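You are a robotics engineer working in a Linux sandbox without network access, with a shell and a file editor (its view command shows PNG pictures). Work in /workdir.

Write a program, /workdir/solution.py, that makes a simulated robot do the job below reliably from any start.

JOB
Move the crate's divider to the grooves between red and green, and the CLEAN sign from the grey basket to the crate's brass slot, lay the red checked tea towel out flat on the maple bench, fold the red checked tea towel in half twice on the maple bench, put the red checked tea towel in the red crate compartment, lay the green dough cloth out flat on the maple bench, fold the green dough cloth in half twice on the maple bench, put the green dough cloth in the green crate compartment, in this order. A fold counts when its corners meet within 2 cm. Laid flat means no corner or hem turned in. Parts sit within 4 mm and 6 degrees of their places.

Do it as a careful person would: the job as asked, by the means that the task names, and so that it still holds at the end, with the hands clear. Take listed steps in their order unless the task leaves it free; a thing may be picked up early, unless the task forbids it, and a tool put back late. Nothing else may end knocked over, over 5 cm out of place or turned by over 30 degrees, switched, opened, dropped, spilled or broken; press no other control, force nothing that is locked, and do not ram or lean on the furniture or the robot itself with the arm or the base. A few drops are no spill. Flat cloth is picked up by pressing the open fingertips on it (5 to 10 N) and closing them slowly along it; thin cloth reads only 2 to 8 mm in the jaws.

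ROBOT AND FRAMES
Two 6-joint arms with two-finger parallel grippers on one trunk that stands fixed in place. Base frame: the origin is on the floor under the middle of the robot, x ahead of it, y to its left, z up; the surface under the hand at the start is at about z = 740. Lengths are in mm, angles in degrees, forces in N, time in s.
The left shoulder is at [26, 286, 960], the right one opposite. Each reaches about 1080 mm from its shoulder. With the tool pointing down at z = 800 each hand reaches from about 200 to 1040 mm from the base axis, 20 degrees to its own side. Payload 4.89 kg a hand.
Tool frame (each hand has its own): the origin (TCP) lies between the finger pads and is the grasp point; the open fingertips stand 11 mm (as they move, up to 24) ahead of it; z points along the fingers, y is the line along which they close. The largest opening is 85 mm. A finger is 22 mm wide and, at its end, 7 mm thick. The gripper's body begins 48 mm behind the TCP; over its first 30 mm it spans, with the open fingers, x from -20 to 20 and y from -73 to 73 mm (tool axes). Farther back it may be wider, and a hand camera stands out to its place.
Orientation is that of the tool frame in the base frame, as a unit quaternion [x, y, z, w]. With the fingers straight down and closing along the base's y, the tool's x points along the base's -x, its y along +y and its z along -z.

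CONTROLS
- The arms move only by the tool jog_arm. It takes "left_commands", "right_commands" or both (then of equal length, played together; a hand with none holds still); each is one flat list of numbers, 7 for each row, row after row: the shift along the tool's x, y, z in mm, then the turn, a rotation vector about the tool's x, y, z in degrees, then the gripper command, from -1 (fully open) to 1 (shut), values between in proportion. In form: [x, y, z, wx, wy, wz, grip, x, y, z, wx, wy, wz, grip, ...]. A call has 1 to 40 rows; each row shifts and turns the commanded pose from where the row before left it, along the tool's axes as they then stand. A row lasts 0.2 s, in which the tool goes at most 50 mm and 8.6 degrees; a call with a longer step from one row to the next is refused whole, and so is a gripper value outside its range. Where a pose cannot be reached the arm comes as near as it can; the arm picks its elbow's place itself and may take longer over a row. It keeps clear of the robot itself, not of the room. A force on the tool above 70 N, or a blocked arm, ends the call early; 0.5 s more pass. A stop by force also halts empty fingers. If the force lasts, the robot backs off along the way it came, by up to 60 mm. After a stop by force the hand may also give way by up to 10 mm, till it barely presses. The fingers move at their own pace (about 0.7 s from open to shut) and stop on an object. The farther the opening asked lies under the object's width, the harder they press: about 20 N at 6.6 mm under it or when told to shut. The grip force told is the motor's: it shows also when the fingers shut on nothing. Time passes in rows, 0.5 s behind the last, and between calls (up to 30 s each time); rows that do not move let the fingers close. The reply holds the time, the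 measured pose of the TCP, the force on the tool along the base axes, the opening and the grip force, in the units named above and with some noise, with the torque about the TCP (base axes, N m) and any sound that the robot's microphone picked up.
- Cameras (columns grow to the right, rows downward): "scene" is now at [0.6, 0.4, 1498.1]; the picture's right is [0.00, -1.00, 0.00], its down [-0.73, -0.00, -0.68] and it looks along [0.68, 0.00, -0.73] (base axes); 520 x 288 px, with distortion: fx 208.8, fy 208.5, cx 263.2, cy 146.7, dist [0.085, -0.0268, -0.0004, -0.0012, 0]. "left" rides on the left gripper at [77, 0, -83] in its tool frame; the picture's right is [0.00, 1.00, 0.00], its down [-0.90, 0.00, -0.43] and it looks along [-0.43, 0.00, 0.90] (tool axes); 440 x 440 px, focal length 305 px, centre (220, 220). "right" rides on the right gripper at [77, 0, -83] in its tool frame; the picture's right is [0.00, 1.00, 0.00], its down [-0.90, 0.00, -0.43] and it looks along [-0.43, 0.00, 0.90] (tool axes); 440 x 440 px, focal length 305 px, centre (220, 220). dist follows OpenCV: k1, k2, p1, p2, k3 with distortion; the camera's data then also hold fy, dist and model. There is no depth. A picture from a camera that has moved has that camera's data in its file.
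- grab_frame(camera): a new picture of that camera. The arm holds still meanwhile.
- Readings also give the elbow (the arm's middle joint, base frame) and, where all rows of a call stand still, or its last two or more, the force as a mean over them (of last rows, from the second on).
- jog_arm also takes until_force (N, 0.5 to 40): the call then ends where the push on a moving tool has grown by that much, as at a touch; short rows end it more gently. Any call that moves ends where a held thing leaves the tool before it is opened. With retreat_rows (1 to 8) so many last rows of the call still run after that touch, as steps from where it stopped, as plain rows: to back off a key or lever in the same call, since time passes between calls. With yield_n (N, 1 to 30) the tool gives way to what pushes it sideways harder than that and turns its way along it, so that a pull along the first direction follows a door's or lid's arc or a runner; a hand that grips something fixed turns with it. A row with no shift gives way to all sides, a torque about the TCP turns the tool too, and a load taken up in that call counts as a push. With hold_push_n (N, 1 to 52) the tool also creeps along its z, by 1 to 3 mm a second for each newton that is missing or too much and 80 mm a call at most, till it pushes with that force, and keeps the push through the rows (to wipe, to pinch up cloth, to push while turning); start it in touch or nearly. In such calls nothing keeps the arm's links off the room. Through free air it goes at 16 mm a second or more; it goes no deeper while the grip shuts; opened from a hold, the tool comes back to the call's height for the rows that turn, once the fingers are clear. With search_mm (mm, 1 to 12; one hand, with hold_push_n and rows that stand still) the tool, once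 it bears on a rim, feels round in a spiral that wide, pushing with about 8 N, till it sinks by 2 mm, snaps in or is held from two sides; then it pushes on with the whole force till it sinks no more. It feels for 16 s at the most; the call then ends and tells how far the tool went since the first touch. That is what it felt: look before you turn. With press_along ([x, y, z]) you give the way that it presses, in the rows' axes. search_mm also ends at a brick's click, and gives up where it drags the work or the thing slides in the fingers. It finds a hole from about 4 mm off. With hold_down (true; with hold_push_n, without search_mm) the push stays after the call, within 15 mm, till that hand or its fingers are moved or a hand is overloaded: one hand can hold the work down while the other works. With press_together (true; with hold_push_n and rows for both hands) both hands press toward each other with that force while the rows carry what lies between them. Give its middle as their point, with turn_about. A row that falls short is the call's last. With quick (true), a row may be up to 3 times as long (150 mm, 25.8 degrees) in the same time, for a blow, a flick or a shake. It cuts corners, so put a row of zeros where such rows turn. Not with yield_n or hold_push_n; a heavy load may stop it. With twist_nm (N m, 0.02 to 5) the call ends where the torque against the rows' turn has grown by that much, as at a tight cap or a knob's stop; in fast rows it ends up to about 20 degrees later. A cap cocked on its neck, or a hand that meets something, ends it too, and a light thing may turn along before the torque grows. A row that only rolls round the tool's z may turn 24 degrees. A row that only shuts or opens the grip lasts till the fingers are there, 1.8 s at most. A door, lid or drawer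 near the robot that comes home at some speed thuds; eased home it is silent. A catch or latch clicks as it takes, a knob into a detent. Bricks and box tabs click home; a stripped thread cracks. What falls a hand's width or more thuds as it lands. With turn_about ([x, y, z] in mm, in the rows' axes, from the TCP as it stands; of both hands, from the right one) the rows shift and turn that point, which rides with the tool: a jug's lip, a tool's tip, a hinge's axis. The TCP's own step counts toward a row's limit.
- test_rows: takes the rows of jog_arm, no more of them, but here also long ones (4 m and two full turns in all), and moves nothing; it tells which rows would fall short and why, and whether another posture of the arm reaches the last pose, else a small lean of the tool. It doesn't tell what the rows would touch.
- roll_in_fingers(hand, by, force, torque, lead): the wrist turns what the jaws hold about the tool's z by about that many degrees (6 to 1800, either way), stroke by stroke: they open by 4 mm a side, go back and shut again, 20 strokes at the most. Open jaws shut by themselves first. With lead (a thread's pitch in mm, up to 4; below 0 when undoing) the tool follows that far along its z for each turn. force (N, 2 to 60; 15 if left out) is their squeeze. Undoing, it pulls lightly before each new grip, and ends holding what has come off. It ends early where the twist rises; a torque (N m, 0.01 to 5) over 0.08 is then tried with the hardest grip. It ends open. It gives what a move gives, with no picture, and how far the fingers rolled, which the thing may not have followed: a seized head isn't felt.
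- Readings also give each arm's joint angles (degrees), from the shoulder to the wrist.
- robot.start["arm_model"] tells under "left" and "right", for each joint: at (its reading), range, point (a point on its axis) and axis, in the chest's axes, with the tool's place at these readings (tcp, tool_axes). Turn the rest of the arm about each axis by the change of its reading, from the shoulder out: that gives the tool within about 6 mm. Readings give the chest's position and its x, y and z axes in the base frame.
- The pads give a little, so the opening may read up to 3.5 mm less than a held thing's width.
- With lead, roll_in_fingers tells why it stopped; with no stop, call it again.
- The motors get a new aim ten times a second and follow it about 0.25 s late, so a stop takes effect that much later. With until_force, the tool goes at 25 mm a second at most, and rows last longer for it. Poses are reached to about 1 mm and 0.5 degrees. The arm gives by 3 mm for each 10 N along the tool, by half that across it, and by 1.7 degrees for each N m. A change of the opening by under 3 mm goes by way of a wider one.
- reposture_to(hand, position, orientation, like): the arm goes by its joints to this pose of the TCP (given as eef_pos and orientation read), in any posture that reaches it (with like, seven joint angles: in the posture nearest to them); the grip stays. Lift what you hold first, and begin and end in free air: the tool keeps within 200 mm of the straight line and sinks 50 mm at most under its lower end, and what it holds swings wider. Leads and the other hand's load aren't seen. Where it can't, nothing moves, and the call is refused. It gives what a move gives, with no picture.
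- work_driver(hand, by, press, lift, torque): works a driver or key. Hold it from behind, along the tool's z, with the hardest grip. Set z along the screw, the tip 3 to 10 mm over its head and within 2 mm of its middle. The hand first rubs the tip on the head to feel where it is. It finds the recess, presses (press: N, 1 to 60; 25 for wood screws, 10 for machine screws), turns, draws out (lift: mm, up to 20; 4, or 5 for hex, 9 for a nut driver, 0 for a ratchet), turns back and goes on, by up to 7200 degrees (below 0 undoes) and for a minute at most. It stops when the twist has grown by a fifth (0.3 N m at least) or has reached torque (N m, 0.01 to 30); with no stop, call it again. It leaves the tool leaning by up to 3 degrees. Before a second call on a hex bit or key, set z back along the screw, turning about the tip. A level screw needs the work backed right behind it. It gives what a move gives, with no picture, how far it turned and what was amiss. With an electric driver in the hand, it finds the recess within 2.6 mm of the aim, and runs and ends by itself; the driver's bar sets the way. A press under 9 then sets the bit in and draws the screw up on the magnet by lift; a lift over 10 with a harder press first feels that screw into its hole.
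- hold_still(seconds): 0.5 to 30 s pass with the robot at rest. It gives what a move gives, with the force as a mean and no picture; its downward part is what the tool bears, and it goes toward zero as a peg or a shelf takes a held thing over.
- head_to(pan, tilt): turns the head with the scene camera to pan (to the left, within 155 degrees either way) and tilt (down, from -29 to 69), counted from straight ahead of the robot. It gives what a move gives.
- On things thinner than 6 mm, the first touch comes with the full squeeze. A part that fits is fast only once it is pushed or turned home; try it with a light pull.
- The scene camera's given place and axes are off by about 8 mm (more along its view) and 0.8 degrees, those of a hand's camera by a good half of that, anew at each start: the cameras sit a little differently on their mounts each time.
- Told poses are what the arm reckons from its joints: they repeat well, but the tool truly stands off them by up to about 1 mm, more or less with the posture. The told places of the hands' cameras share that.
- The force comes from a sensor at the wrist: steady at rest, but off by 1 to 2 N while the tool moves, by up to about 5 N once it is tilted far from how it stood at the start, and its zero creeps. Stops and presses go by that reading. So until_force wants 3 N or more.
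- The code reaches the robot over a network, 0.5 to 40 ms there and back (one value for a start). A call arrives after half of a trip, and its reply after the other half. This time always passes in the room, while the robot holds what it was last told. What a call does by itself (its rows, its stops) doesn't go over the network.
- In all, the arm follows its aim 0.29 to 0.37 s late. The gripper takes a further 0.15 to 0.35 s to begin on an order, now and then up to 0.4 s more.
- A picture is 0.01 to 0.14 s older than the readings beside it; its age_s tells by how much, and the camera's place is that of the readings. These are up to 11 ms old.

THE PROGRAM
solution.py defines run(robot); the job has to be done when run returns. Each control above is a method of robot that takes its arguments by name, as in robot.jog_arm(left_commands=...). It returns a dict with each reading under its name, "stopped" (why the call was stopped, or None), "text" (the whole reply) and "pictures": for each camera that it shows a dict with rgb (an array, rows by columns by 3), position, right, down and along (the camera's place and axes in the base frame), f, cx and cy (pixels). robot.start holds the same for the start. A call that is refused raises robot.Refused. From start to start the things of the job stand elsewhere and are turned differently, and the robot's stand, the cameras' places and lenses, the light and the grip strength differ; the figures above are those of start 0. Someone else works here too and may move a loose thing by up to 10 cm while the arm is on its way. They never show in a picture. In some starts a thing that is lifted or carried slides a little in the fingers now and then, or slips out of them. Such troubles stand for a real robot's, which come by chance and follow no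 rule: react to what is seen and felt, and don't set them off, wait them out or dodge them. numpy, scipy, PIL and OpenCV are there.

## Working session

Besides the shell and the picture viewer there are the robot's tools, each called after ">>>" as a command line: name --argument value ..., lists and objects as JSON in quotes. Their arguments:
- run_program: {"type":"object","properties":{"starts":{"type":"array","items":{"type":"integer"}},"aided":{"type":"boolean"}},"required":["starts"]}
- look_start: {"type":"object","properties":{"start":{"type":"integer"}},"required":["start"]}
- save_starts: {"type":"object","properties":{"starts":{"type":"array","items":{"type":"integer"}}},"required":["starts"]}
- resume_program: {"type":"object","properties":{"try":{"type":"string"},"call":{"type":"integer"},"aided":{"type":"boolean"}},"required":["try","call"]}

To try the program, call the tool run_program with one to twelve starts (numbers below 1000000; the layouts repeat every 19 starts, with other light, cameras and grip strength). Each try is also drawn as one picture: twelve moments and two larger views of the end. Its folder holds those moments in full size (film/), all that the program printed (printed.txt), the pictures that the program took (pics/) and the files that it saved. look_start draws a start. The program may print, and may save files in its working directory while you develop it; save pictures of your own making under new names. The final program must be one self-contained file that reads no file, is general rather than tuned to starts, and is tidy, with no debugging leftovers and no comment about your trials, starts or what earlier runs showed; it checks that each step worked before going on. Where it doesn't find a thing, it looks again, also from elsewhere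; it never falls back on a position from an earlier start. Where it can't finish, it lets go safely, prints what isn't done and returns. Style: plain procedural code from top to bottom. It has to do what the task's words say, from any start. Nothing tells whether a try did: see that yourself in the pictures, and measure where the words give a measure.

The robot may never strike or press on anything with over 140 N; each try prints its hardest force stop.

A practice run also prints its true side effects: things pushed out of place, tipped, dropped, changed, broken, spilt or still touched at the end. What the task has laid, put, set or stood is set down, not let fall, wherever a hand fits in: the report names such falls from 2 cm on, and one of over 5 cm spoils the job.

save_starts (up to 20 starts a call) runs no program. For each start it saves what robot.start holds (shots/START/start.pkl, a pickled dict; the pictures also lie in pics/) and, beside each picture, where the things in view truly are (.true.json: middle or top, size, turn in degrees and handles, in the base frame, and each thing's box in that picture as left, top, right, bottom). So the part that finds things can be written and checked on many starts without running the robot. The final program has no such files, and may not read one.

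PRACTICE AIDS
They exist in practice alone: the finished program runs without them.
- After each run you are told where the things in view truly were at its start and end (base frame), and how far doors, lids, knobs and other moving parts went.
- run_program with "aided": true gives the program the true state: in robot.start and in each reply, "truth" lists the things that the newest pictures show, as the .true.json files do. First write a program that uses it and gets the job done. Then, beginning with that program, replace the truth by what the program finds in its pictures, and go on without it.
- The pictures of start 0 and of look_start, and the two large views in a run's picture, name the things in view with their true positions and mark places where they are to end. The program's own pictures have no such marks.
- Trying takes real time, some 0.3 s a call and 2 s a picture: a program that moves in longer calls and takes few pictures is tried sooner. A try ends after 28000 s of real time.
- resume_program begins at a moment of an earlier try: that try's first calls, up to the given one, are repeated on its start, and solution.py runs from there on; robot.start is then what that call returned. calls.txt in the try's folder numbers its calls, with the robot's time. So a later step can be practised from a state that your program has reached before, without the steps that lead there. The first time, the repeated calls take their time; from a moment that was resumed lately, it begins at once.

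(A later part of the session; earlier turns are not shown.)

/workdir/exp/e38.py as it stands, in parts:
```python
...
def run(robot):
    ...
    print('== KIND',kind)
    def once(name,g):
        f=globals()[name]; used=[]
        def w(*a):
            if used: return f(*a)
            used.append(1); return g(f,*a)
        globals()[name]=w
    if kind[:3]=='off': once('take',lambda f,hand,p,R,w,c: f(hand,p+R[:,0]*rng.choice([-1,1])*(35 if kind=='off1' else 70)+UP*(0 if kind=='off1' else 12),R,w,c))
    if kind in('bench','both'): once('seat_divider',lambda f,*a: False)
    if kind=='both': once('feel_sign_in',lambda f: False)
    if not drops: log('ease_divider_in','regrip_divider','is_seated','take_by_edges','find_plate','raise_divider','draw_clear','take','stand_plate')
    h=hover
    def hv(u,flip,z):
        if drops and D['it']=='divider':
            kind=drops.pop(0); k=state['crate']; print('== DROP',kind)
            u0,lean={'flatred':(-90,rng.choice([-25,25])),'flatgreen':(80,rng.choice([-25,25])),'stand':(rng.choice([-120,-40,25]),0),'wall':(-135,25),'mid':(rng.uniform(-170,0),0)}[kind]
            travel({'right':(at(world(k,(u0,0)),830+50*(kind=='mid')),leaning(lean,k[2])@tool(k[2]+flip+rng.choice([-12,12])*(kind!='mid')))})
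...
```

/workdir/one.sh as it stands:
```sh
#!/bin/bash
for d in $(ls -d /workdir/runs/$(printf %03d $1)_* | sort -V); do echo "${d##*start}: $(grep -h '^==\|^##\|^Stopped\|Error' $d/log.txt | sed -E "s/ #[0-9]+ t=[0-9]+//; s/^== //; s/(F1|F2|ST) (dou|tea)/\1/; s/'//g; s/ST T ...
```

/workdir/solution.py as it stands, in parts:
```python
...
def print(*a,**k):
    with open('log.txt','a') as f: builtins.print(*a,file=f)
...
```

>>> run_program --starts '[155,156,157,158,159,160,161,162,163,164,165,357]' --aided true

```text
start 155: the program ran to its end; ended at 88 s after 57 calls; force stops 0; side effects: none; picture: runs/067_start155/film.png
truly, at the start (base frame, mm): linen crate middle [657.0, -360.0, 765.0], turned 56.0 degrees; crate divider middle [518.0, -267.0, 779.0], turned 56.0 degrees; clean sign middle [387.0, 401.0, 781.0], turned -102.0 degrees; red checked tea towel middle [662.0, 343.0, 759.0], its own corners [[781.0, 429.0, 746.0], [590.0, 471.0, 767.0], [571.0, 252.0, 747.0], [726.0, 221.0, 749.0]], 33% lying open; maple bench top [760.0, 40.0, 740.0], turned 90.0 degrees; red crate compartment top [575.0, -305.0, 746.0], turned 56.0 degrees; green dough cloth middle [494.0, 380.0, 758.0], its own corners [[586.0, 445.0, 767.0], [421.0, 492.0, 753.0], [383.0, 301.0, 745.0], [566.0, 266.0, 745.0]], 46% lying open; green crate compartment top [740.0, -415.0, 746.0], turned 56.0 degrees; grey wash basket middle [576.0, 361.0, 767.0], turned -102.0 degrees
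truly, at the end (base frame, mm): linen crate middle [585.0, -437.0, 765.0], turned 89.0 degrees; crate divider middle [592.0, -436.0, 779.0], turned 89.0 degrees; clean sign middle [387.0, 401.0, 781.0], turned -102.0 degrees; red checked tea towel middle [662.0, 343.0, 759.0], its own corners [[781.0, 429.0, 746.0], [590.0, 471.0, 767.0], [571.0, 252.0, 747.0], [726.0, 221.0, 749.0]], 33% lying open; maple bench top [760.0, 40.0, 740.0], turned 90.0 degrees; red crate compartment top [487.0, -436.0, 746.0], turned 89.0 degrees; green dough cloth middle [494.0, 380.0, 758.0], its own corners [[586.0, 445.0, 767.0], [421.0, 492.0, 753.0], [383.0, 301.0, 745.0], [566.0, 266.0, 745.0]], 46% lying open; green crate compartment top [685.0, -439.0, 746.0], turned 89.0 degrees; grey wash basket middle [576.0, 361.0, 767.0], turned -102.0 degrees

start 156: the program ran to its end; ended at 189 s after 114 calls; force stops 0; side effects: none; picture: runs/067_start156/film.png
truly, at the start (base frame, mm): linen crate middle [749.0, -103.0, 765.0], turned -85.0 degrees; crate divider middle [916.0, -89.0, 779.0], turned -85.0 degrees; clean sign middle [426.0, 514.0, 781.0], turned -92.0 degrees; red checked tea towel middle [707.0, 504.0, 759.0], its own corners [[809.0, 609.0, 746.0], [614.0, 618.0, 768.0], [632.0, 398.0, 747.0], [790.0, 394.0, 749.0]], 32% lying open; maple bench top [810.0, 190.0, 740.0], turned 90.0 degrees; red crate compartment top [847.0, -94.0, 746.0], turned -85.0 degrees; green dough cloth middle [535.0, 511.0, 758.0], its own corners [[614.0, 590.0, 767.0], [444.0, 609.0, 753.0], [439.0, 415.0, 745.0], [625.0, 412.0, 745.0]], 46% lying open; green crate compartment top [650.0, -111.0, 746.0], turned -85.0 degrees; grey wash basket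 middle [618.0, 507.0, 767.0], turned -92.0 degrees
truly, at the end (base frame, mm): linen crate middle [654.0, -372.0, 765.0], turned -90.0 degrees; crate divider middle [648.0, -374.0, 779.0], turned -90.0 degrees; clean sign middle [459.0, -372.0, 781.0], turned -89.0 degrees; red checked tea towel middle [741.0, 305.0, 759.0], its own corners [[840.0, 414.0, 746.0], [644.0, 417.0, 767.0], [670.0, 198.0, 745.0], [828.0, 197.0, 749.0]], 33% lying open; maple bench top [810.0, 190.0, 740.0], turned 90.0 degrees; red crate compartment top [753.0, -372.0, 746.0], turned -90.0 degrees; green dough cloth middle [569.0, 307.0, 758.0], its own corners [[646.0, 390.0, 767.0], [475.0, 402.0, 753.0], [476.0, 207.0, 745.0], [663.0, 210.0, 745.0]], 46% lying open; green crate compartment top [555.0, -372.0, 746.0], turned -90.0 degrees

start 157: the program ran to its end; ended at 78 s after 49 calls; force stops 0; side effects: none; picture: runs/067_start157/film.png
truly, at the start (base frame, mm): linen crate middle [684.0, -294.0, 765.0], turned 127.0 degrees; crate divider middle [550.0, -394.0, 779.0], turned 127.0 degrees; clean sign middle [390.0, 407.0, 781.0], turned -92.0 degrees; red checked tea towel middle [671.0, 397.0, 759.0], its own corners [[773.0, 502.0, 746.0], [578.0, 511.0, 768.0], [596.0, 291.0, 747.0], [754.0, 288.0, 749.0]], 32% lying open; maple bench top [760.0, 140.0, 740.0], turned 90.0 degrees; red crate compartment top [606.0, -353.0, 746.0], turned 127.0 degrees; green dough cloth middle [499.0, 404.0, 758.0], its own corners [[578.0, 484.0, 768.0], [408.0, 502.0, 753.0], [403.0, 308.0, 745.0], [589.0, 305.0, 745.0]], 46% lying open; green crate compartment top [764.0, -234.0, 746.0], turned 127.0 degrees; grey wash basket middle [583.0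, 400.0, 767.0], turned -92.0 degrees
truly, at the end (base frame, mm): linen crate middle [577.0, -407.0, 765.0], turned 91.0 degrees; crate divider middle [583.0, -405.0, 779.0], turned 91.0 degrees; clean sign middle [390.0, 407.0, 781.0], turned -92.0 degrees; red checked tea towel middle [671.0, 397.0, 759.0], its own corners [[773.0, 502.0, 746.0], [578.0, 511.0, 768.0], [596.0, 291.0, 747.0], [754.0, 288.0, 749.0]], 32% lying open; maple bench top [760.0, 140.0, 740.0], turned 90.0 degrees; red crate compartment top [478.0, -408.0, 746.0], turned 91.0 degrees; green dough cloth middle [499.0, 404.0, 758.0], its own corners [[578.0, 484.0, 768.0], [408.0, 502.0, 753.0], [403.0, 308.0, 745.0], [589.0, 305.0, 745.0]], 46% lying open; green crate compartment top [676.0, -405.0, 746.0], turned 91.0 degrees; grey wash basket middle [583.0, 400.0, 767.0], turned -92.0 degrees

start 158: the program ran to its end; ended at 189 s after 114 calls; force stops 0; side effects: none; picture: runs/067_start158/film.png
truly, at the start (base frame, mm): linen crate middle [594.0, -353.0, 765.0], turned 48.0 degrees; crate divider middle [470.0, -240.0, 779.0], turned 48.0 degrees; clean sign middle [336.0, 366.0, 781.0], turned -89.0 degrees; red checked tea towel middle [617.0, 372.0, 759.0], its own corners [[713.0, 483.0, 746.0], [518.0, 481.0, 768.0], [549.0, 262.0, 747.0], [707.0, 267.0, 749.0]], 32% lying open; maple bench top [710.0, 90.0, 740.0], turned 90.0 degrees; red crate compartment top [521.0, -287.0, 746.0], turned 48.0 degrees; green dough cloth middle [445.0, 369.0, 758.0], its own corners [[519.0, 453.0, 768.0], [349.0, 462.0, 753.0], [355.0, 268.0, 745.0], [540.0, 275.0, 745.0]], 46% lying open; green crate compartment top [668.0, -420.0, 746.0], turned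 48.0 degrees; grey wash basket middle [529.0, 370.0, 767.0], turned -89.0 degrees
truly, at the end (base frame, mm): linen crate middle [570.0, -437.0, 765.0], turned 88.0 degrees; crate divider middle [577.0, -436.0, 779.0], turned -92.0 degrees; clean sign middle [764.0, -445.0, 781.0], turned 88.0 degrees; red checked tea towel middle [641.0, 361.0, 759.0], its own corners [[738.0, 471.0, 746.0], [542.0, 470.0, 767.0], [572.0, 252.0, 747.0], [730.0, 255.0, 749.0]], 32% lying open; maple bench top [710.0, 90.0, 740.0], turned 90.0 degrees; red crate compartment top [471.0, -433.0, 746.0], turned 88.0 degrees; green dough cloth middle [469.0, 360.0, 758.0], its own corners [[544.0, 443.0, 768.0], [373.0, 453.0, 753.0], [377.0, 259.0, 745.0], [564.0, 265.0, 745.0]], 46% lying open; green crate compartment top [669.0, -441.0, 746.0], turned 88.0 degrees

start 159: the program ran to its end; ended at 112 s after 69 calls; force stops 0; side effects: none; picture: runs/067_start159/film.png
truly, at the start (base frame, mm): linen crate middle [923.0, -213.0, 765.0], turned 121.0 degrees; crate divider middle [780.0, -300.0, 779.0], turned 121.0 degrees; clean sign middle [485.0, 515.0, 781.0], turned -100.0 degrees; red checked tea towel middle [762.0, 464.0, 759.0], its own corners [[879.0, 553.0, 746.0], [687.0, 591.0, 768.0], [672.0, 371.0, 747.0], [828.0, 343.0, 749.0]], 33% lying open; maple bench top [860.0, 140.0, 740.0], turned 90.0 degrees; red crate compartment top [839.0, -264.0, 746.0], turned 121.0 degrees; green dough cloth middle [593.0, 497.0, 758.0], its own corners [[684.0, 564.0, 766.0], [517.0, 607.0, 753.0], [484.0, 416.0, 745.0], [667.0, 385.0, 745.0]], 46% lying open; green crate compartment top [1008.0, -162.0, 746.0], turned 121.0 degrees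; grey wash basket middle [675.0, 480.0, 767.0], turned -100.0 degrees
truly, at the end (base frame, mm): linen crate middle [684.0, -400.0, 765.0], turned 91.0 degrees; crate divider middle [690.0, -399.0, 779.0], turned 91.0 degrees; clean sign middle [485.0, 515.0, 781.0], turned -100.0 degrees; red checked tea towel middle [762.0, 464.0, 759.0], its own corners [[879.0, 553.0, 746.0], [687.0, 591.0, 768.0], [672.0, 371.0, 747.0], [828.0, 343.0, 749.0]], 33% lying open; maple bench top [860.0, 140.0, 740.0], turned 90.0 degrees; red crate compartment top [585.0, -402.0, 746.0], turned 91.0 degrees; green dough cloth middle [593.0, 497.0, 758.0], its own corners [[684.0, 564.0, 766.0], [517.0, 607.0, 753.0], [484.0, 416.0, 745.0], [667.0, 385.0, 745.0]], 46% lying open; green crate compartment top [783.0, -398.0, 746.0], turned 91.0 degrees; grey wash basket middle [675.0, 480.0, 767.0], turned -100.0 degrees

start 160: the program ran to its end; ended at 149 s after 95 calls; force stops 0; side effects: none; picture: runs/067_start160/film.png
truly, at the start (base frame, mm): linen crate middle [578.0, -307.0, 765.0], turned 105.0 degrees; crate divider middle [416.0, -349.0, 779.0], turned 105.0 degrees; clean sign middle [376.0, 369.0, 781.0], turned -93.0 degrees; red checked tea towel middle [657.0, 354.0, 759.0], its own corners [[762.0, 457.0, 746.0], [566.0, 470.0, 768.0], [581.0, 250.0, 747.0], [739.0, 243.0, 749.0]], 32% lying open; maple bench top [760.0, 90.0, 740.0], turned 90.0 degrees; red crate compartment top [482.0, -332.0, 746.0], turned 105.0 degrees; green dough cloth middle [486.0, 364.0, 758.0], its own corners [[567.0, 443.0, 766.0], [396.0, 464.0, 753.0], [388.0, 270.0, 745.0], [574.0, 264.0, 745.0]], 46% lying open; green crate compartment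 top [674.0, -282.0, 746.0], turned 105.0 degrees; grey wash basket middle [569.0, 359.0, 767.0], turned -93.0 degrees
truly, at the end (base frame, mm): linen crate middle [586.0, -434.0, 765.0], turned 90.0 degrees; crate divider middle [593.0, -433.0, 779.0], turned 90.0 degrees; clean sign middle [376.0, 369.0, 781.0], turned -93.0 degrees; red checked tea towel middle [657.0, 354.0, 759.0], its own corners [[762.0, 457.0, 746.0], [566.0, 470.0, 768.0], [581.0, 250.0, 747.0], [739.0, 243.0, 749.0]], 32% lying open; maple bench top [760.0, 90.0, 740.0], turned 90.0 degrees; red crate compartment top [488.0, -434.0, 746.0], turned 90.0 degrees; green dough cloth middle [486.0, 364.0, 758.0], its own corners [[567.0, 443.0, 766.0], [396.0, 464.0, 753.0], [388.0, 270.0, 745.0], [574.0, 264.0, 745.0]], 46% lying open; green crate compartment top [686.0, -435.0, 746.0], turned 90.0 degrees; grey wash basket middle [569.0, 359.0, 767.0], turned -93.0 degrees

start 161: the program ran to its end; ended at 108 s after 69 calls; force stops 0; side effects: none; picture: runs/067_start161/film.png
truly, at the start (base frame, mm): linen crate middle [706.0, -254.0, 765.0], turned 87.0 degrees; crate divider middle [538.0, -246.0, 779.0], turned 87.0 degrees; clean sign middle [490.0, 505.0, 781.0], turned -95.0 degrees; red checked tea towel middle [770.0, 482.0, 759.0], its own corners [[877.0, 582.0, 746.0], [682.0, 600.0, 768.0], [691.0, 380.0, 747.0], [848.0, 369.0, 749.0]], 32% lying open; maple bench top [860.0, 190.0, 740.0], turned 90.0 degrees; red crate compartment top [607.0, -249.0, 746.0], turned 87.0 degrees; green dough cloth middle [598.0, 497.0, 758.0], its own corners [[682.0, 573.0, 766.0], [512.0, 599.0, 753.0], [498.0, 405.0, 745.0], [684.0, 394.0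, 745.0]], 46% lying open; green crate compartment top [805.0, -258.0, 746.0], turned 87.0 degrees; grey wash basket middle [682.0, 489.0, 767.0], turned -95.0 degrees
truly, at the end (base frame, mm): linen crate middle [685.0, -358.0, 765.0], turned 90.0 degrees; crate divider middle [691.0, -356.0, 779.0], turned 90.0 degrees; clean sign middle [490.0, 505.0, 781.0], turned -95.0 degrees; red checked tea towel middle [770.0, 482.0, 759.0], its own corners [[877.0, 582.0, 746.0], [682.0, 600.0, 768.0], [691.0, 380.0, 747.0], [848.0, 369.0, 749.0]], 32% lying open; maple bench top [860.0, 190.0, 740.0], turned 90.0 degrees; red crate compartment top [586.0, -358.0, 746.0], turned 90.0 degrees; green dough cloth middle [598.0, 497.0, 758.0], its own corners [[682.0, 573.0, 766.0], [512.0, 599.0, 753.0], [498.0, 405.0, 745.0], [684.0, 394.0, 745.0]], 46% lying open; green crate compartment top [784.0, -357.0, 746.0], turned 90.0 degrees; grey wash basket middle [682.0, 489.0, 767.0], turned -95.0 degrees

start 162: the program ran to its end; ended at 80 s after 49 calls; force stops 0; side effects: none; picture: runs/067_start162/film.png
truly, at the start (base frame, mm): linen crate middle [685.0, -289.0, 765.0], turned 82.0 degrees; crate divider middle [519.0, -265.0, 779.0], turned 82.0 degrees; clean sign middle [431.0, 454.0, 781.0], turned -96.0 degrees; red checked tea towel middle [710.0, 423.0, 759.0], its own corners [[820.0, 520.0, 746.0], [626.0, 544.0, 768.0], [628.0, 323.0, 747.0], [785.0, 308.0, 749.0]], 32% lying open; maple bench top [810.0, 140.0, 740.0], turned 90.0 degrees; red crate compartment top [587.0, -275.0, 746.0], turned 82.0 degrees; green dough cloth middle [539.0, 443.0, 758.0], its own corners [[623.0, 516.0, 769.0], [456.0, 548.0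, 753.0], [437.0, 355.0, 745.0], [622.0, 338.0, 745.0]], 47% lying open; green crate compartment top [783.0, -303.0, 746.0], turned 82.0 degrees; grey wash basket middle [622.0, 433.0, 767.0], turned -96.0 degrees
truly, at the end (base frame, mm): linen crate middle [644.0, -412.0, 765.0], turned 90.0 degrees; crate divider middle [651.0, -411.0, 779.0], turned 90.0 degrees; clean sign middle [431.0, 454.0, 781.0], turned -96.0 degrees; red checked tea towel middle [710.0, 423.0, 759.0], its own corners [[820.0, 520.0, 746.0], [626.0, 544.0, 768.0], [628.0, 323.0, 747.0], [785.0, 308.0, 749.0]], 32% lying open; maple bench top [810.0, 140.0, 740.0], turned 90.0 degrees; red crate compartment top [546.0, -412.0, 746.0], turned 90.0 degrees; green dough cloth middle [539.0, 443.0, 758.0], its own corners [[623.0, 516.0, 769.0], [456.0, 548.0, 753.0], [437.0, 355.0, 745.0], [622.0, 338.0, 745.0]], 47% lying open; green crate compartment top [744.0, -413.0, 746.0], turned 90.0 degrees; grey wash basket middle [622.0, 433.0, 767.0], turned -96.0 degrees

start 163: the program ran to its end; ended at 219 s after 120 calls; force stops 0; side effects: none; picture: runs/067_start163/film.png
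truly, at the start (base frame, mm): linen crate middle [943.0, -299.0, 765.0], turned -144.0 degrees; crate divider middle [1042.0, -434.0, 779.0], turned -144.0 degrees; clean sign middle [434.0, 453.0, 781.0], turned -100.0 degrees; red checked tea towel middle [710.0, 403.0, 759.0], its own corners [[827.0, 493.0, 746.0], [634.0, 530.0, 768.0], [622.0, 309.0, 747.0], [777.0, 283.0, 749.0]], 33% lying open; maple bench top [810.0, 90.0, 740.0], turned 90.0 degrees; red crate compartment top [1001.0, -379.0, 746.0], turned -144.0 degrees; green dough cloth middle [541.0, 435.0, 758.0], its own corners [[632.0, 502.0, 766.0], [465.0, 545.0, 753.0], [433.0, 353.0, 745.0], [616.0, 324.0, 745.0]], 46% lying open; green crate compartment top [884.0, -219.0, 746.0], turned -144.0 degrees; grey wash basket middle [623.0, 419.0, 767.0], turned -100.0 degrees
truly, at the end (base frame, mm): linen crate middle [663.0, -446.0, 765.0], turned -91.0 degrees; crate divider middle [656.0, -447.0, 779.0], turned 89.0 degrees; clean sign middle [434.0, 453.0, 781.0], turned -100.0 degrees; red checked tea towel middle [710.0, 403.0, 759.0], its own corners [[827.0, 493.0, 746.0], [634.0, 530.0, 768.0], [622.0, 309.0, 747.0], [777.0, 283.0, 749.0]], 33% lying open; maple bench top [810.0, 90.0, 740.0], turned 90.0 degrees; red crate compartment top [762.0, -447.0, 746.0], turned -91.0 degrees; green dough cloth middle [541.0, 435.0, 758.0], its own corners [[632.0, 502.0, 766.0], [465.0, 545.0, 753.0], [433.0, 353.0, 745.0], [616.0, 324.0, 745.0]], 46% lying open; green crate compartment top [564.0, -444.0, 746.0], turned -91.0 degrees; grey wash basket middle [623.0, 419.0, 767.0], turned -100.0 degrees
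truly, parts that move: second window handle turns from 0 (shut) to 90 (open) degrees: 0 at the start, 0 to 0 on the way, 0 at the end

start 164: the program ran to its end; ended at 103 s after 65 calls; force stops 0; side effects: none; picture: runs/067_start164/film.png
truly, at the start (base frame, mm): linen crate middle [649.0, -293.0, 765.0], turned 174.0 degrees; crate divider middle [631.0, -459.0, 779.0], turned 174.0 degrees; clean sign middle [339.0, 385.0, 781.0], turned -89.0 degrees; red checked tea towel middle [620.0, 389.0, 759.0], its own corners [[717.0, 498.0, 746.0], [522.0, 498.0, 768.0], [551.0, 280.0, 747.0], [709.0, 283.0, 749.0]], 32% lying open; maple bench top [710.0, 90.0, 740.0], turned 90.0 degrees; red crate compartment top [639.0, -391.0, 746.0], turned 174.0 degrees; green dough cloth middle [448.0, 388.0, 758.0], its own corners [[524.0, 471.0, 767.0], [353.0, 481.0, 753.0], [357.0, 287.0, 745.0], [543.0, 293.0, 745.0]], 46% lying open; green crate compartment top [659.0, -194.0, 746.0], turned 174.0 degrees; grey wash basket middle [532.0, 388.0, 767.0], turned -89.0 degrees
truly, at the end (base frame, mm): linen crate middle [574.0, -435.0, 765.0], turned 91.0 degrees; crate divider middle [580.0, -435.0, 779.0], turned 91.0 degrees; clean sign middle [339.0, 385.0, 781.0], turned -89.0 degrees; red checked tea towel middle [620.0, 389.0, 759.0], its own corners [[717.0, 498.0, 746.0], [522.0, 498.0, 768.0], [551.0, 280.0, 747.0], [709.0, 283.0, 749.0]], 32% lying open; maple bench top [710.0, 90.0, 740.0], turned 90.0 degrees; red crate compartment top [475.0, -437.0, 746.0], turned 91.0 degrees; green dough cloth middle [448.0, 388.0, 758.0], its own corners [[524.0, 471.0, 767.0], [353.0, 481.0, 753.0], [357.0, 287.0, 745.0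], [543.0, 293.0, 745.0]], 46% lying open; green crate compartment top [673.0, -433.0, 746.0], turned 91.0 degrees; grey wash basket middle [532.0, 388.0, 767.0], turned -89.0 degrees
truly, parts that move: second window handle turns from 0 (shut) to 90 (open) degrees: 0 at the start, 0 to 0 on the way, 0 at the end

start 165: the program ran to its end; ended at 109 s after 69 calls; force stops 0; side effects: none; picture: runs/067_start165/film.png
truly, at the start (base frame, mm): linen crate middle [796.0, -393.0, 765.0], turned -151.0 degrees; crate divider middle [878.0, -540.0, 779.0], turned -151.0 degrees; clean sign middle [440.0, 290.0, 781.0], turned -79.0 degrees; red checked tea towel middle [716.0, 343.0, 759.0], its own corners [[793.0, 468.0, 746.0], [600.0, 434.0, 768.0], [667.0, 223.0, 747.0], [822.0, 254.0, 749.0]], 32% lying open; maple bench top [810.0, -10.0, 740.0], turned 90.0 degrees; red crate compartment top [844.0, -479.0, 746.0], turned -151.0 degrees; green dough cloth middle [547.0, 312.0, 758.0], its own corners [[607.0, 407.0, 767.0], [437.0, 387.0, 753.0], [475.0, 197.0, 745.0], [656.0, 235.0, 745.0]], 46% lying open; green crate compartment top [748.0, -306.0, 746.0], turned -151.0 degrees; grey wash basket middle [629.0, 326.0, 767.0], turned -79.0 degrees
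truly, at the end (base frame, mm): linen crate middle [653.0, -443.0, 765.0], turned -91.0 degrees; crate divider middle [646.0, -445.0, 779.0], turned -91.0 degrees; clean sign middle [440.0, 290.0, 781.0], turned -79.0 degrees; red checked tea towel middle [716.0, 343.0, 759.0], its own corners [[793.0, 468.0, 746.0], [600.0, 434.0, 768.0], [667.0, 223.0, 747.0], [822.0, 254.0, 749.0]], 32% lying open; maple bench top [810.0, -10.0, 740.0], turned 90.0 degrees; red crate compartment top [752.0, -445.0, 746.0], turned -91.0 degrees; green dough cloth middle [547.0, 312.0, 758.0], its own corners [[607.0, 407.0, 767.0], [437.0, 387.0, 753.0], [475.0, 197.0, 745.0], [656.0, 235.0, 745.0]], 46% lying open; green crate compartment top [554.0, -442.0, 746.0], turned -91.0 degrees; grey wash basket middle [629.0, 326.0, 767.0], turned -79.0 degrees

start 357: the program ran to its end; ended at 78 s after 49 calls; force stops 0; side effects: none; picture: runs/067_start357/film.png
truly, at the start (base frame, mm): linen crate middle [879.0, -377.0, 765.0], turned 10.0 degrees; crate divider middle [850.0, -212.0, 779.0], turned 10.0 degrees; clean sign middle [531.0, 363.0, 781.0], turned -86.0 degrees; red checked tea towel middle [812.0, 384.0, 759.0], its own corners [[902.0, 500.0, 746.0], [707.0, 487.0, 768.0], [750.0, 271.0, 747.0], [907.0, 284.0, 749.0]], 32% lying open; maple bench top [910.0, 90.0, 740.0], turned 90.0 degrees; red crate compartment top [862.0, -280.0, 746.0], turned 10.0 degrees; green dough cloth middle [640.0, 372.0, 758.0], its own corners [[711.0, 460.0, 767.0], [539.0, 460.0, 753.0], [556.0, 266.0, 745.0], [741.0, 284.0, 745.0]], 46% lying open; green crate compartment top [896.0, -475.0, 746.0], turned 10.0 degrees; grey wash basket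 middle [724.0, 378.0, 767.0], turned -86.0 degrees
truly, at the end (base frame, mm): linen crate middle [731.0, -452.0, 765.0], turned 86.0 degrees; crate divider middle [738.0, -451.0, 779.0], turned 86.0 degrees; clean sign middle [531.0, 363.0, 781.0], turned -86.0 degrees; red checked tea towel middle [812.0, 384.0, 759.0], its own corners [[902.0, 500.0, 746.0], [707.0, 487.0, 768.0], [750.0, 271.0, 747.0], [907.0, 284.0, 749.0]], 32% lying open; maple bench top [910.0, 90.0, 740.0], turned 90.0 degrees; red crate compartment top [633.0, -444.0, 746.0], turned 86.0 degrees; green dough cloth middle [640.0, 372.0, 758.0], its own corners [[711.0, 460.0, 767.0], [539.0, 460.0, 753.0], [556.0, 266.0, 745.0], [741.0, 284.0, 745.0]], 46% lying open; green crate compartment top [830.0, -459.0, 746.0], turned 86.0 degrees; grey wash basket middle [724.0, 378.0, 767.0], turned -86.0 degrees
```

```bash
cd /workdir && for d in $(ls -d runs/067_* | sort -V); do echo "${d##*start}: $(grep -h '^==\|^##' $d/log.txt | sed -E 's/ #[0-9]+ t=[0-9]+//; s/^== //; s/ o [-0-9. ].*//; s/True/T/; s/False/F/; s/_divider//; s/\(\[.*\], /(/' | tr '\n' '|' | cut -c1-420)"; done
```

```text
155: KIND off2|take T|is_seated F|take T|ease_in T|is_seated T|DONE|
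156: KIND both|take T|stand_plate None|find_plate (T)|take T|regrip T|ease_in T|is_seated T|DONE|take T|take T|stand_plate None|find_plate (T)|take T|is_seated T|SIGN DONE|
157: KIND off2|take F|take T|ease_in T|is_seated T|DONE|
158: KIND both|take T|stand_plate None|find_plate (T)|take T|regrip T|ease_in T|is_seated T|DONE|take T|take T|stand_plate None|find_plate (T)|take T|is_seated T|SIGN DONE|
159: KIND mid|DROP mid|is_seated F|find_plate (T)|take T|ease_in T|is_seated T|DONE|
160: KIND mid|DROP mid|is_seated F|find_plate (T)|take T|is_seated F|find_plate (T)|take T|ease_in T|is_seated T|DONE|
161: KIND mid|DROP mid|is_seated F|find_plate (T)|take T|ease_in T|is_seated T|DONE|
162: KIND off2|take F|take T|ease_in T|is_seated T|DONE|
163: KIND bench|take T|stand_plate None|find_plate (F)|take_by_edges T|find_plate (F)|take_by_edges T|take T|raise None|find_plate (T)|take T|regrip T|ease_in F|regrip T|ease_in T|is_seated T|DONE|
164: KIND off2|take F|take T|is_seated F|take T|ease_in T|is_seated T|DONE|
165: KIND mid|DROP mid|is_seated F|find_plate (T)|take T|ease_in T|is_seated T|DONE|
357: KIND off2|take F|take T|ease_in T|is_seated T|DONE|
```

```bash
cd /workdir && cat src/*.py > solution.py && awk 'length>128{print FILENAME": "FNR": "length}' solution.py; python3 -m pyflakes solution.py 2>&1 | head; cp -r src old/src_068
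cat > sp.py <<'E'
# sp.py : paste-free spread check is not possible for unaided runs; helper for typed corners
import sys,itertools,numpy as np
for l in sys.stdin:
    n,c=l.split(' ',1); c=np.array(eval(c),float); print(n,round(max(np.linalg.norm(a-b) for a,b in itertools.combinations(c,2)),1))
E
```

```text
solution.py: 1007: 129
python3.13: No module named pyflakes
```

>>> run_program --starts '[370,371,372,373,374,375,376,377,378,379,380,381]'

```text
start 370: the program ran to its end; ended at 597 s after 254 calls; force stops 0; side effects: none; picture: runs/068_start370/film.png
truly, at the start (base frame, mm): linen crate middle [706.0, -254.0, 765.0], turned 87.0 degrees; crate divider middle [538.0, -246.0, 779.0], turned 87.0 degrees; clean sign middle [490.0, 505.0, 781.0], turned -95.0 degrees; red checked tea towel middle [770.0, 482.0, 759.0], its own corners [[877.0, 582.0, 746.0], [682.0, 600.0, 768.0], [691.0, 380.0, 747.0], [848.0, 369.0, 749.0]], 32% lying open; maple bench top [860.0, 190.0, 740.0], turned 90.0 degrees; red crate compartment top [607.0, -249.0, 746.0], turned 87.0 degrees; green dough cloth middle [598.0, 497.0, 758.0], its own corners [[682.0, 573.0, 766.0], [512.0, 599.0, 753.0], [498.0, 405.0, 745.0], [684.0, 394.0, 745.0]], 46% lying open; green crate compartment top [805.0, -258.0, 746.0], turned 87.0 degrees; grey wash basket middle [682.0, 489.0, 767.0], turned -95.0 degrees
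truly, at the end (base frame, mm): linen crate middle [704.0, -255.0, 765.0], turned 88.0 degrees; crate divider middle [711.0, -254.0, 779.0], turned 88.0 degrees; clean sign middle [899.0, -263.0, 781.0], turned 88.0 degrees; red checked tea towel middle [619.0, -248.0, 751.0], its own corners [[673.0, -358.0, 747.0], [673.0, -351.0, 757.0], [675.0, -359.0, 758.0], [670.0, -360.0, 750.0]], 27% lying open; maple bench top [860.0, 190.0, 740.0], turned 90.0 degrees; red crate compartment top [606.0, -250.0, 746.0], turned 88.0 degrees; green dough cloth middle [808.0, -257.0, 752.0], its own corners [[862.0, -337.0, 752.0], [859.0, -329.0, 747.0], [860.0, -334.0, 749.0], [862.0, -333.0, 750.0]], 27% lying open; green crate compartment top [804.0, -259.0, 746.0], turned 88.0 degrees

start 371: the program ran to its end; ended at 553 s after 248 calls; force stops 0; side effects: none; picture: runs/068_start371/film.png
truly, at the start (base frame, mm): linen crate middle [685.0, -289.0, 765.0], turned 82.0 degrees; crate divider middle [519.0, -266.0, 779.0], turned 82.0 degrees; clean sign middle [431.0, 454.0, 781.0], turned -96.0 degrees; red checked tea towel middle [710.0, 423.0, 759.0], its own corners [[820.0, 520.0, 746.0], [626.0, 544.0, 768.0], [628.0, 323.0, 747.0], [785.0, 307.0, 749.0]], 32% lying open; maple bench top [810.0, 140.0, 740.0], turned 90.0 degrees; red crate compartment top [587.0, -275.0, 746.0], turned 82.0 degrees; green dough cloth middle [539.0, 443.0, 758.0], its own corners [[623.0, 516.0, 769.0], [456.0, 548.0, 753.0], [437.0, 355.0, 745.0], [622.0, 337.0, 745.0]], 47% lying open; green crate compartment top [783.0, -303.0, 746.0], turned 82.0 degrees; grey wash basket middle [623.0, 433.0, 767.0], turned -96.0 degrees
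truly, at the end (base frame, mm): linen crate middle [684.0, -290.0, 765.0], turned 81.0 degrees; crate divider middle [690.0, -289.0, 779.0], turned 81.0 degrees; clean sign middle [876.0, -320.0, 781.0], turned 81.0 degrees; red checked tea towel middle [602.0, -278.0, 751.0], its own corners [[649.0, -393.0, 749.0], [644.0, -384.0, 760.0], [646.0, -389.0, 760.0], [649.0, -392.0, 751.0]], 26% lying open; maple bench top [810.0, 140.0, 740.0], turned 90.0 degrees; red crate compartment top [586.0, -274.0, 746.0], turned 81.0 degrees; green dough cloth middle [787.0, -303.0, 752.0], its own corners [[831.0, -384.0, 752.0], [833.0, -379.0, 747.0], [837.0, -387.0, 749.0], [833.0, -381.0, 750.0]], 28% lying open; green crate compartment top [782.0, -305.0, 746.0], turned 81.0 degrees; grey wash basket middle [621.0, 433.0, 767.0], turned -96.0 degrees

start 372: the program ran to its end; ended at 574 s after 246 calls; force stops 0; side effects: none; picture: runs/068_start372/film.png
truly, at the start (base frame, mm): linen crate middle [943.0, -299.0, 765.0], turned -144.0 degrees; crate divider middle [1042.0, -434.0, 779.0], turned -144.0 degrees; clean sign middle [434.0, 453.0, 781.0], turned -100.0 degrees; red checked tea towel middle [710.0, 403.0, 759.0], its own corners [[827.0, 493.0, 746.0], [634.0, 530.0, 768.0], [622.0, 309.0, 747.0], [777.0, 283.0, 749.0]], 33% lying open; maple bench top [810.0, 90.0, 740.0], turned 90.0 degrees; red crate compartment top [1001.0, -379.0, 746.0], turned -144.0 degrees; green dough cloth middle [541.0, 435.0, 758.0], its own corners [[632.0, 502.0, 766.0], [465.0, 545.0, 753.0], [433.0, 353.0, 745.0], [616.0, 324.0, 745.0]], 46% lying open; green crate compartment top [884.0, -219.0, 746.0], turned -144.0 degrees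; grey wash basket middle [623.0, 419.0, 767.0], turned -100.0 degrees
truly, at the end (base frame, mm): linen crate middle [943.0, -300.0, 765.0], turned -144.0 degrees; crate divider middle [938.0, -295.0, 779.0], turned -144.0 degrees; clean sign middle [828.0, -143.0, 781.0], turned -144.0 degrees; red checked tea towel middle [1009.0, -389.0, 751.0], its own corners [[960.0, -503.0, 747.0], [961.0, -494.0, 754.0], [956.0, -499.0, 752.0], [958.0, -504.0, 751.0]], 27% lying open; maple bench top [810.0, 90.0, 740.0], turned 90.0 degrees; red crate compartment top [1002.0, -379.0, 746.0], turned -144.0 degrees; green dough cloth middle [889.0, -224.0, 752.0], its own corners [[864.0, -315.0, 752.0], [882.0, -310.0, 747.0], [873.0, -317.0, 748.0], [875.0, -315.0, 750.0]], 27% lying open; green crate compartment top [884.0, -220.0, 746.0], turned -144.0 degrees; grey wash basket middle [622.0, 419.0, 767.0], turned -100.0 degrees
truly, parts that move: second window handle turns from 0 (shut) to 90 (open) degrees: 0 at the start, 0 to 0 on the way, 0 at the end

start 373: the program ran to its end; ended at 591 s after 249 calls; force stops 0; side effects: none; picture: runs/068_start373/film.png
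truly, at the start (base frame, mm): linen crate middle [649.0, -293.0, 765.0], turned 174.0 degrees; crate divider middle [631.0, -459.0, 779.0], turned 174.0 degrees; clean sign middle [339.0, 385.0, 781.0], turned -89.0 degrees; red checked tea towel middle [620.0, 389.0, 759.0], its own corners [[717.0, 498.0, 746.0], [522.0, 498.0, 768.0], [551.0, 280.0, 747.0], [709.0, 283.0, 749.0]], 32% lying open; maple bench top [710.0, 90.0, 740.0], turned 90.0 degrees; red crate compartment top [639.0, -391.0, 746.0], turned 174.0 degrees; green dough cloth middle [448.0, 388.0, 758.0], its own corners [[524.0, 471.0, 767.0], [353.0, 481.0, 753.0], [357.0, 287.0, 745.0], [543.0, 293.0, 745.0]], 46% lying open; green crate compartment top [659.0, -194.0, 746.0], turned 174.0 degrees; grey wash basket middle [532.0, 388.0, 767.0], turned -89.0 degrees
truly, at the end (base frame, mm): linen crate middle [646.0, -296.0, 765.0], turned 172.0 degrees; crate divider middle [646.0, -289.0, 779.0], turned 172.0 degrees; clean sign middle [672.0, -103.0, 781.0], turned 173.0 degrees; red checked tea towel middle [628.0, -386.0, 753.0], its own corners [[745.0, -333.0, 752.0], [745.0, -345.0, 749.0], [738.0, -344.0, 747.0], [730.0, -334.0, 757.0]], 24% lying open; maple bench top [710.0, 90.0, 740.0], turned 90.0 degrees; red crate compartment top [633.0, -394.0, 746.0], turned 172.0 degrees; green dough cloth middle [657.0, -196.0, 752.0], its own corners [[740.0, -150.0, 754.0], [724.0, -140.0, 747.0], [729.0, -138.0, 749.0], [731.0, -146.0, 749.0]], 28% lying open; green crate compartment top [659.0, -197.0, 746.0], turned 172.0 degrees; grey wash basket middle [533.0, 387.0, 767.0], turned -90.0 degrees

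start 374: the program ran to its end; ended at 617 s after 258 calls; force stops 0; side effects: none; picture: runs/068_start374/film.png
truly, at the start (base frame, mm): linen crate middle [796.0, -393.0, 765.0], turned -151.0 degrees; crate divider middle [877.0, -540.0, 779.0], turned -151.0 degrees; clean sign middle [440.0, 290.0, 781.0], turned -79.0 degrees; red checked tea towel middle [716.0, 342.0, 759.0], its own corners [[793.0, 467.0, 746.0], [601.0, 433.0, 768.0], [667.0, 223.0, 747.0], [822.0, 254.0, 749.0]], 32% lying open; maple bench top [810.0, -10.0, 740.0], turned 90.0 degrees; red crate compartment top [844.0, -480.0, 746.0], turned -151.0 degrees; green dough cloth middle [547.0, 312.0, 758.0], its own corners [[607.0, 407.0, 767.0], [437.0, 387.0, 753.0], [475.0, 197.0, 745.0], [657.0, 234.0, 745.0]], 46% lying open; green crate compartment top [748.0, -306.0, 746.0], turned -151.0 degrees; grey wash basket middle [629.0, 326.0, 767.0], turned -79.0 degrees
truly, at the end (base frame, mm): linen crate middle [798.0, -399.0, 765.0], turned -150.0 degrees; crate divider middle [793.0, -394.0, 779.0], turned -150.0 degrees; clean sign middle [699.0, -230.0, 781.0], turned -150.0 degrees; red checked tea towel middle [849.0, -485.0, 750.0], its own corners [[785.0, -596.0, 751.0], [781.0, -588.0, 748.0], [786.0, -584.0, 747.0], [791.0, -586.0, 755.0]], 27% lying open; maple bench top [810.0, -10.0, 740.0], turned 90.0 degrees; red crate compartment top [847.0, -484.0, 746.0], turned -150.0 degrees; green dough cloth middle [751.0, -317.0, 751.0], its own corners [[716.0, -401.0, 755.0], [721.0, -406.0, 747.0], [719.0, -407.0, 748.0], [721.0, -400.0, 750.0]], 28% lying open; green crate compartment top [748.0, -313.0, 746.0], turned -150.0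 degrees; grey wash basket middle [630.0, 326.0, 767.0], turned -79.0 degrees

start 375: the program ran to its end; ended at 595 s after 264 calls; force stops 0; side effects: none; picture: runs/068_start375/film.png
truly, at the start (base frame, mm): linen crate middle [710.0, -444.0, 765.0], turned 124.0 degrees; crate divider middle [572.0, -538.0, 779.0], turned 124.0 degrees; clean sign middle [434.0, 292.0, 781.0], turned -84.0 degrees; red checked tea towel middle [714.0, 320.0, 759.0], its own corners [[801.0, 438.0, 746.0], [606.0, 421.0, 768.0], [654.0, 205.0, 747.0], [811.0, 223.0, 749.0]], 33% lying open; maple bench top [810.0, -10.0, 740.0], turned 90.0 degrees; red crate compartment top [629.0, -499.0, 746.0], turned 124.0 degrees; green dough cloth middle [542.0, 304.0, 758.0], its own corners [[610.0, 394.0, 767.0], [439.0, 389.0, 753.0], [460.0, 196.0, 745.0], [645.0, 218.0, 745.0]], 46% lying open; green crate compartment top [792.0, -388.0, 746.0], turned 124.0 degrees; grey wash basket middle [626.0, 311.0, 767.0], turned -84.0 degrees
truly, at the end (base frame, mm): linen crate middle [709.0, -444.0, 765.0], turned 129.0 degrees; crate divider middle [714.0, -439.0, 779.0], turned 129.0 degrees; clean sign middle [862.0, -323.0, 781.0], turned 129.0 degrees; red checked tea towel middle [642.0, -502.0, 751.0], its own corners [[751.0, -548.0, 747.0], [745.0, -547.0, 770.0], [758.0, -540.0, 748.0], [752.0, -546.0, 749.0]], 27% lying open; maple bench top [810.0, -10.0, 740.0], turned 90.0 degrees; red crate compartment top [632.0, -506.0, 746.0], turned 129.0 degrees; green dough cloth middle [790.0, -379.0, 752.0], its own corners [[883.0, -403.0, 753.0], [877.0, -394.0, 747.0], [882.0, -398.0, 749.0], [880.0, -396.0, 750.0]], 28% lying open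; green crate compartment top [787.0, -382.0, 746.0], turned 129.0 degrees; grey wash basket middle [627.0, 311.0, 767.0], turned -84.0 degrees

start 376: the program ran to its end; ended at 644 s after 280 calls; force stops 0; side effects: none; picture: runs/068_start376/film.png
truly, at the start (base frame, mm): linen crate middle [879.0, -377.0, 765.0], turned 10.0 degrees; crate divider middle [851.0, -212.0, 779.0], turned 10.0 degrees; clean sign middle [531.0, 363.0, 781.0], turned -86.0 degrees; red checked tea towel middle [812.0, 385.0, 759.0], its own corners [[902.0, 500.0, 746.0], [707.0, 488.0, 768.0], [749.0, 271.0, 747.0], [907.0, 285.0, 749.0]], 32% lying open; maple bench top [910.0, 90.0, 740.0], turned 90.0 degrees; red crate compartment top [862.0, -280.0, 746.0], turned 10.0 degrees; green dough cloth middle [640.0, 372.0, 758.0], its own corners [[710.0, 460.0, 767.0], [539.0, 460.0, 753.0], [556.0, 266.0, 745.0], [741.0, 284.0, 745.0]], 46% lying open; green crate compartment top [896.0, -475.0, 746.0], turned 10.0 degrees; grey wash basket middle [724.0, 378.0, 767.0], turned -86.0 degrees
truly, at the end (base frame, mm): linen crate middle [890.0, -369.0, 765.0], turned 19.0 degrees; crate divider middle [893.0, -375.0, 779.0], turned 19.0 degrees; clean sign middle [954.0, -554.0, 781.0], turned 19.0 degrees; red checked tea towel middle [865.0, -293.0, 751.0], its own corners [[779.0, -383.0, 747.0], [789.0, -380.0, 755.0], [781.0, -385.0, 751.0], [781.0, -385.0, 749.0]], 27% lying open; maple bench top [910.0, 90.0, 740.0], turned 90.0 degrees; red crate compartment top [858.0, -276.0, 746.0], turned 19.0 degrees; green dough cloth middle [926.0, -463.0, 752.0], its own corners [[877.0, -543.0, 755.0], [875.0, -531.0, 747.0], [869.0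, -537.0, 749.0], [877.0, -548.0, 747.0]], 27% lying open; green crate compartment top [922.0, -463.0, 746.0], turned 19.0 degrees
Stopped, since the crate cannot be moved. Not done: sliding the crate and the basket back.

start 377: the program ran to its end; ended at 627 s after 251 calls; force stops 0; side effects: none; picture: runs/068_start377/film.png
truly, at the start (base frame, mm): linen crate middle [502.0, -292.0, 765.0], turned -90.0 degrees; crate divider middle [670.0, -292.0, 779.0], turned -90.0 degrees; clean sign middle [331.0, 221.0, 781.0], turned -84.0 degrees; red checked tea towel middle [610.0, 250.0, 759.0], its own corners [[698.0, 368.0, 746.0], [503.0, 350.0, 768.0], [551.0, 135.0, 747.0], [708.0, 152.0, 749.0]], 32% lying open; maple bench top [710.0, -10.0, 740.0], turned 90.0 degrees; red crate compartment top [601.0, -292.0, 746.0], turned -90.0 degrees; green dough cloth middle [439.0, 233.0, 758.0], its own corners [[508.0, 323.0, 767.0], [336.0, 318.0, 753.0], [358.0, 125.0, 745.0], [542.0, 147.0, 745.0]], 47% lying open; green crate compartment top [403.0, -292.0, 746.0], turned -90.0 degrees; grey wash basket middle [523.0, 241.0, 767.0], turned -84.0 degrees
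truly, at the end (base frame, mm): linen crate middle [502.0, -294.0, 765.0], turned -90.0 degrees; crate divider middle [496.0, -295.0, 779.0], turned -90.0 degrees; clean sign middle [308.0, -294.0, 781.0], turned -90.0 degrees; red checked tea towel middle [607.0, -290.0, 753.0], its own corners [[667.0, -404.0, 752.0], [657.0, -404.0, 749.0], [656.0, -395.0, 747.0], [661.0, -395.0, 758.0]], 24% lying open; maple bench top [710.0, -10.0, 740.0], turned 90.0 degrees; red crate compartment top [601.0, -294.0, 746.0], turned -90.0 degrees; green dough cloth middle [408.0, -292.0, 752.0], its own corners [[470.0, -363.0, 755.0], [457.0, -361.0, 747.0], [460.0, -367.0, 749.0], [470.0, -366.0, 747.0]], 27% lying open; green crate compartment top [403.0, -294.0, 746.0], turned -90.0 degrees; grey wash basket middle [524.0, 239.0, 767.0], turned -84.0 degrees

start 378: the program ran to its end; ended at 833 s after 310 calls; force stops 0; side effects: none; picture: runs/068_start378/film.png
truly, at the start (base frame, mm): linen crate middle [724.0, -281.0, 765.0], turned 57.0 degrees; crate divider middle [583.0, -190.0, 779.0], turned 57.0 degrees; clean sign middle [426.0, 359.0, 781.0], turned -93.0 degrees; red checked tea towel middle [707.0, 343.0, 759.0], its own corners [[812.0, 446.0, 746.0], [617.0, 459.0, 768.0], [630.0, 239.0, 747.0], [788.0, 232.0, 749.0]], 32% lying open; maple bench top [810.0, 90.0, 740.0], turned 90.0 degrees; red crate compartment top [641.0, -227.0, 746.0], turned 57.0 degrees; green dough cloth middle [535.0, 354.0, 758.0], its own corners [[617.0, 432.0, 766.0], [447.0, 454.0, 753.0], [438.0, 260.0, 745.0], [623.0, 253.0, 745.0]], 46% lying open; green crate compartment top [808.0, -335.0, 746.0], turned 57.0 degrees; grey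 wash basket middle [619.0, 348.0, 767.0], turned -93.0 degrees
truly, at the end (base frame, mm): linen crate middle [724.0, -280.0, 765.0], turned 58.0 degrees; crate divider middle [730.0, -283.0, 779.0], turned 58.0 degrees; clean sign middle [888.0, -384.0, 781.0], turned 58.0 degrees; red checked tea towel middle [655.0, -231.0, 750.0], its own corners [[650.0, -362.0, 752.0], [649.0, -350.0, 748.0], [653.0, -349.0, 747.0], [643.0, -349.0, 758.0]], 27% lying open; maple bench top [810.0, 90.0, 740.0], turned 90.0 degrees; red crate compartment top [641.0, -228.0, 746.0], turned 58.0 degrees; green dough cloth middle [813.0, -337.0, 752.0], its own corners [[821.0, -429.0, 754.0], [827.0, -428.0, 747.0], [826.0, -430.0, 749.0], [825.0, -425.0, 750.0]], 28% lying open; green crate compartment top [808.0, -334.0, 746.0], turned 58.0 degrees; grey wash basket middle [617.0, 339.0, 767.0], turned -90.0 degrees

start 379: the program ran to its end; ended at 657 s after 264 calls; force stops 0; side effects: none; picture: runs/068_start379/film.png
truly, at the start (base frame, mm): linen crate middle [765.0, -360.0, 765.0], turned -51.0 degrees; crate divider middle [896.0, -255.0, 779.0], turned -51.0 degrees; clean sign middle [489.0, 286.0, 781.0], turned -88.0 degrees; red checked tea towel middle [770.0, 296.0, 759.0], its own corners [[865.0, 408.0, 746.0], [669.0, 403.0, 768.0], [703.0, 185.0, 747.0], [861.0, 192.0, 749.0]], 32% lying open; maple bench top [860.0, 40.0, 740.0], turned 90.0 degrees; red crate compartment top [842.0, -298.0, 746.0], turned -51.0 degrees; green dough cloth middle [598.0, 291.0, 758.0], its own corners [[672.0, 376.0, 766.0], [500.0, 382.0, 753.0], [509.0, 189.0, 745.0], [694.0, 198.0, 745.0]], 46% lying open; green crate compartment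 top [687.0, -422.0, 746.0], turned -51.0 degrees; grey wash basket middle [681.0, 293.0, 767.0], turned -88.0 degrees
truly, at the end (base frame, mm): linen crate middle [763.0, -362.0, 765.0], turned -53.0 degrees; crate divider middle [758.0, -367.0, 779.0], turned -53.0 degrees; clean sign middle [608.0, -481.0, 781.0], turned -53.0 degrees; red checked tea towel middle [841.0, -302.0, 751.0], its own corners [[960.0, -349.0, 755.0], [951.0, -354.0, 753.0], [949.0, -349.0, 750.0], [949.0, -346.0, 757.0]], 27% lying open; maple bench top [860.0, 40.0, 740.0], turned 90.0 degrees; red crate compartment top [841.0, -302.0, 746.0], turned -53.0 degrees; green dough cloth middle [692.0, -416.0, 752.0], its own corners [[782.0, -441.0, 755.0], [777.0, -437.0, 747.0], [780.0, -440.0, 749.0], [782.0, -434.0, 749.0]], 27% lying open; green crate compartment top [684.0, -423.0, 746.0], turned -53.0 degrees

start 380: the program ran to its end; ended at 946 s after 364 calls; force stops 0; side effects: none; picture: runs/068_start380/film.png
truly, at the start (base frame, mm): linen crate middle [734.0, -473.0, 765.0], turned 109.0 degrees; crate divider middle [576.0, -529.0, 779.0], turned 109.0 degrees; clean sign middle [436.0, 289.0, 781.0], turned -86.0 degrees; red checked tea towel middle [717.0, 308.0, 759.0], its own corners [[808.0, 422.0, 746.0], [613.0, 412.0, 768.0], [653.0, 195.0, 747.0], [811.0, 207.0, 749.0]], 32% lying open; maple bench top [810.0, -10.0, 740.0], turned 90.0 degrees; red crate compartment top [641.0, -506.0, 746.0], turned 109.0 degrees; green dough cloth middle [545.0, 298.0, 758.0], its own corners [[617.0, 385.0, 767.0], [445.0, 386.0, 753.0], [459.0, 193.0, 745.0], [645.0, 208.0, 745.0]], 45% lying open; green crate compartment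 top [827.0, -440.0, 746.0], turned 109.0 degrees; grey wash basket middle [629.0, 302.0, 767.0], turned -86.0 degrees
truly, at the end (base frame, mm): linen crate middle [729.0, -471.0, 765.0], turned 108.0 degrees; crate divider middle [735.0, -467.0, 779.0], turned 108.0 degrees; clean sign middle [915.0, -411.0, 781.0], turned 108.0 degrees; red checked tea towel middle [648.0, -495.0, 751.0], its own corners [[748.0, -574.0, 751.0], [733.0, -583.0, 747.0], [734.0, -577.0, 747.0], [732.0, -574.0, 760.0]], 27% lying open; maple bench top [810.0, -10.0, 740.0], turned 90.0 degrees; red crate compartment top [635.0, -501.0, 746.0], turned 108.0 degrees; green dough cloth middle [831.0, -441.0, 751.0], its own corners [[911.0, -491.0, 753.0], [912.0, -484.0, 747.0], [913.0, -487.0, 749.0], [909.0, -486.0, 750.0]], 27% lying open; green crate compartment top [824.0, -440.0, 746.0], turned 108.0 degrees; grey wash basket middle [628.0, 301.0, 767.0], turned -86.0 degrees

start 381: the program ran to its end; ended at 608 s after 272 calls; force stops 0; side effects: none; picture: runs/068_start381/film.png
truly, at the start (base frame, mm): linen crate middle [664.0, -253.0, 765.0], turned -59.0 degrees; crate divider middle [808.0, -167.0, 779.0], turned -59.0 degrees; clean sign middle [430.0, 476.0, 781.0], turned -89.0 degrees; red checked tea towel middle [711.0, 479.0, 759.0], its own corners [[809.0, 588.0, 746.0], [613.0, 588.0, 768.0], [642.0, 370.0, 747.0], [799.0, 373.0, 749.0]], 32% lying open; maple bench top [810.0, 190.0, 740.0], turned 90.0 degrees; red crate compartment top [748.0, -203.0, 746.0], turned -59.0 degrees; green dough cloth middle [539.0, 478.0, 758.0], its own corners [[616.0, 561.0, 767.0], [444.0, 572.0, 753.0], [448.0, 378.0, 745.0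], [633.0, 383.0, 745.0]], 47% lying open; green crate compartment top [578.0, -304.0, 746.0], turned -59.0 degrees; grey wash basket middle [623.0, 478.0, 767.0], turned -89.0 degrees
truly, at the end (base frame, mm): linen crate middle [660.0, -256.0, 765.0], turned -61.0 degrees; crate divider middle [654.0, -260.0, 779.0], turned -61.0 degrees; clean sign middle [489.0, -351.0, 781.0], turned -61.0 degrees; red checked tea towel middle [751.0, -201.0, 751.0], its own corners [[856.0, -265.0, 747.0], [850.0, -263.0, 761.0], [857.0, -262.0, 750.0], [857.0, -265.0, 749.0]], 27% lying open; maple bench top [810.0, 190.0, 740.0], turned 90.0 degrees; red crate compartment top [746.0, -208.0, 746.0], turned -61.0 degrees; green dough cloth middle [576.0, -300.0, 751.0], its own corners [[659.0, -331.0, 754.0], [651.0, -325.0, 747.0], [660.0, -337.0, 747.0], [673.0, -326.0, 748.0]], 29% lying open; green crate compartment top [573.0, -305.0, 746.0], turned -61.0 degrees; grey wash basket middle [623.0, 476.0, 767.0], turned -89.0 degrees
```

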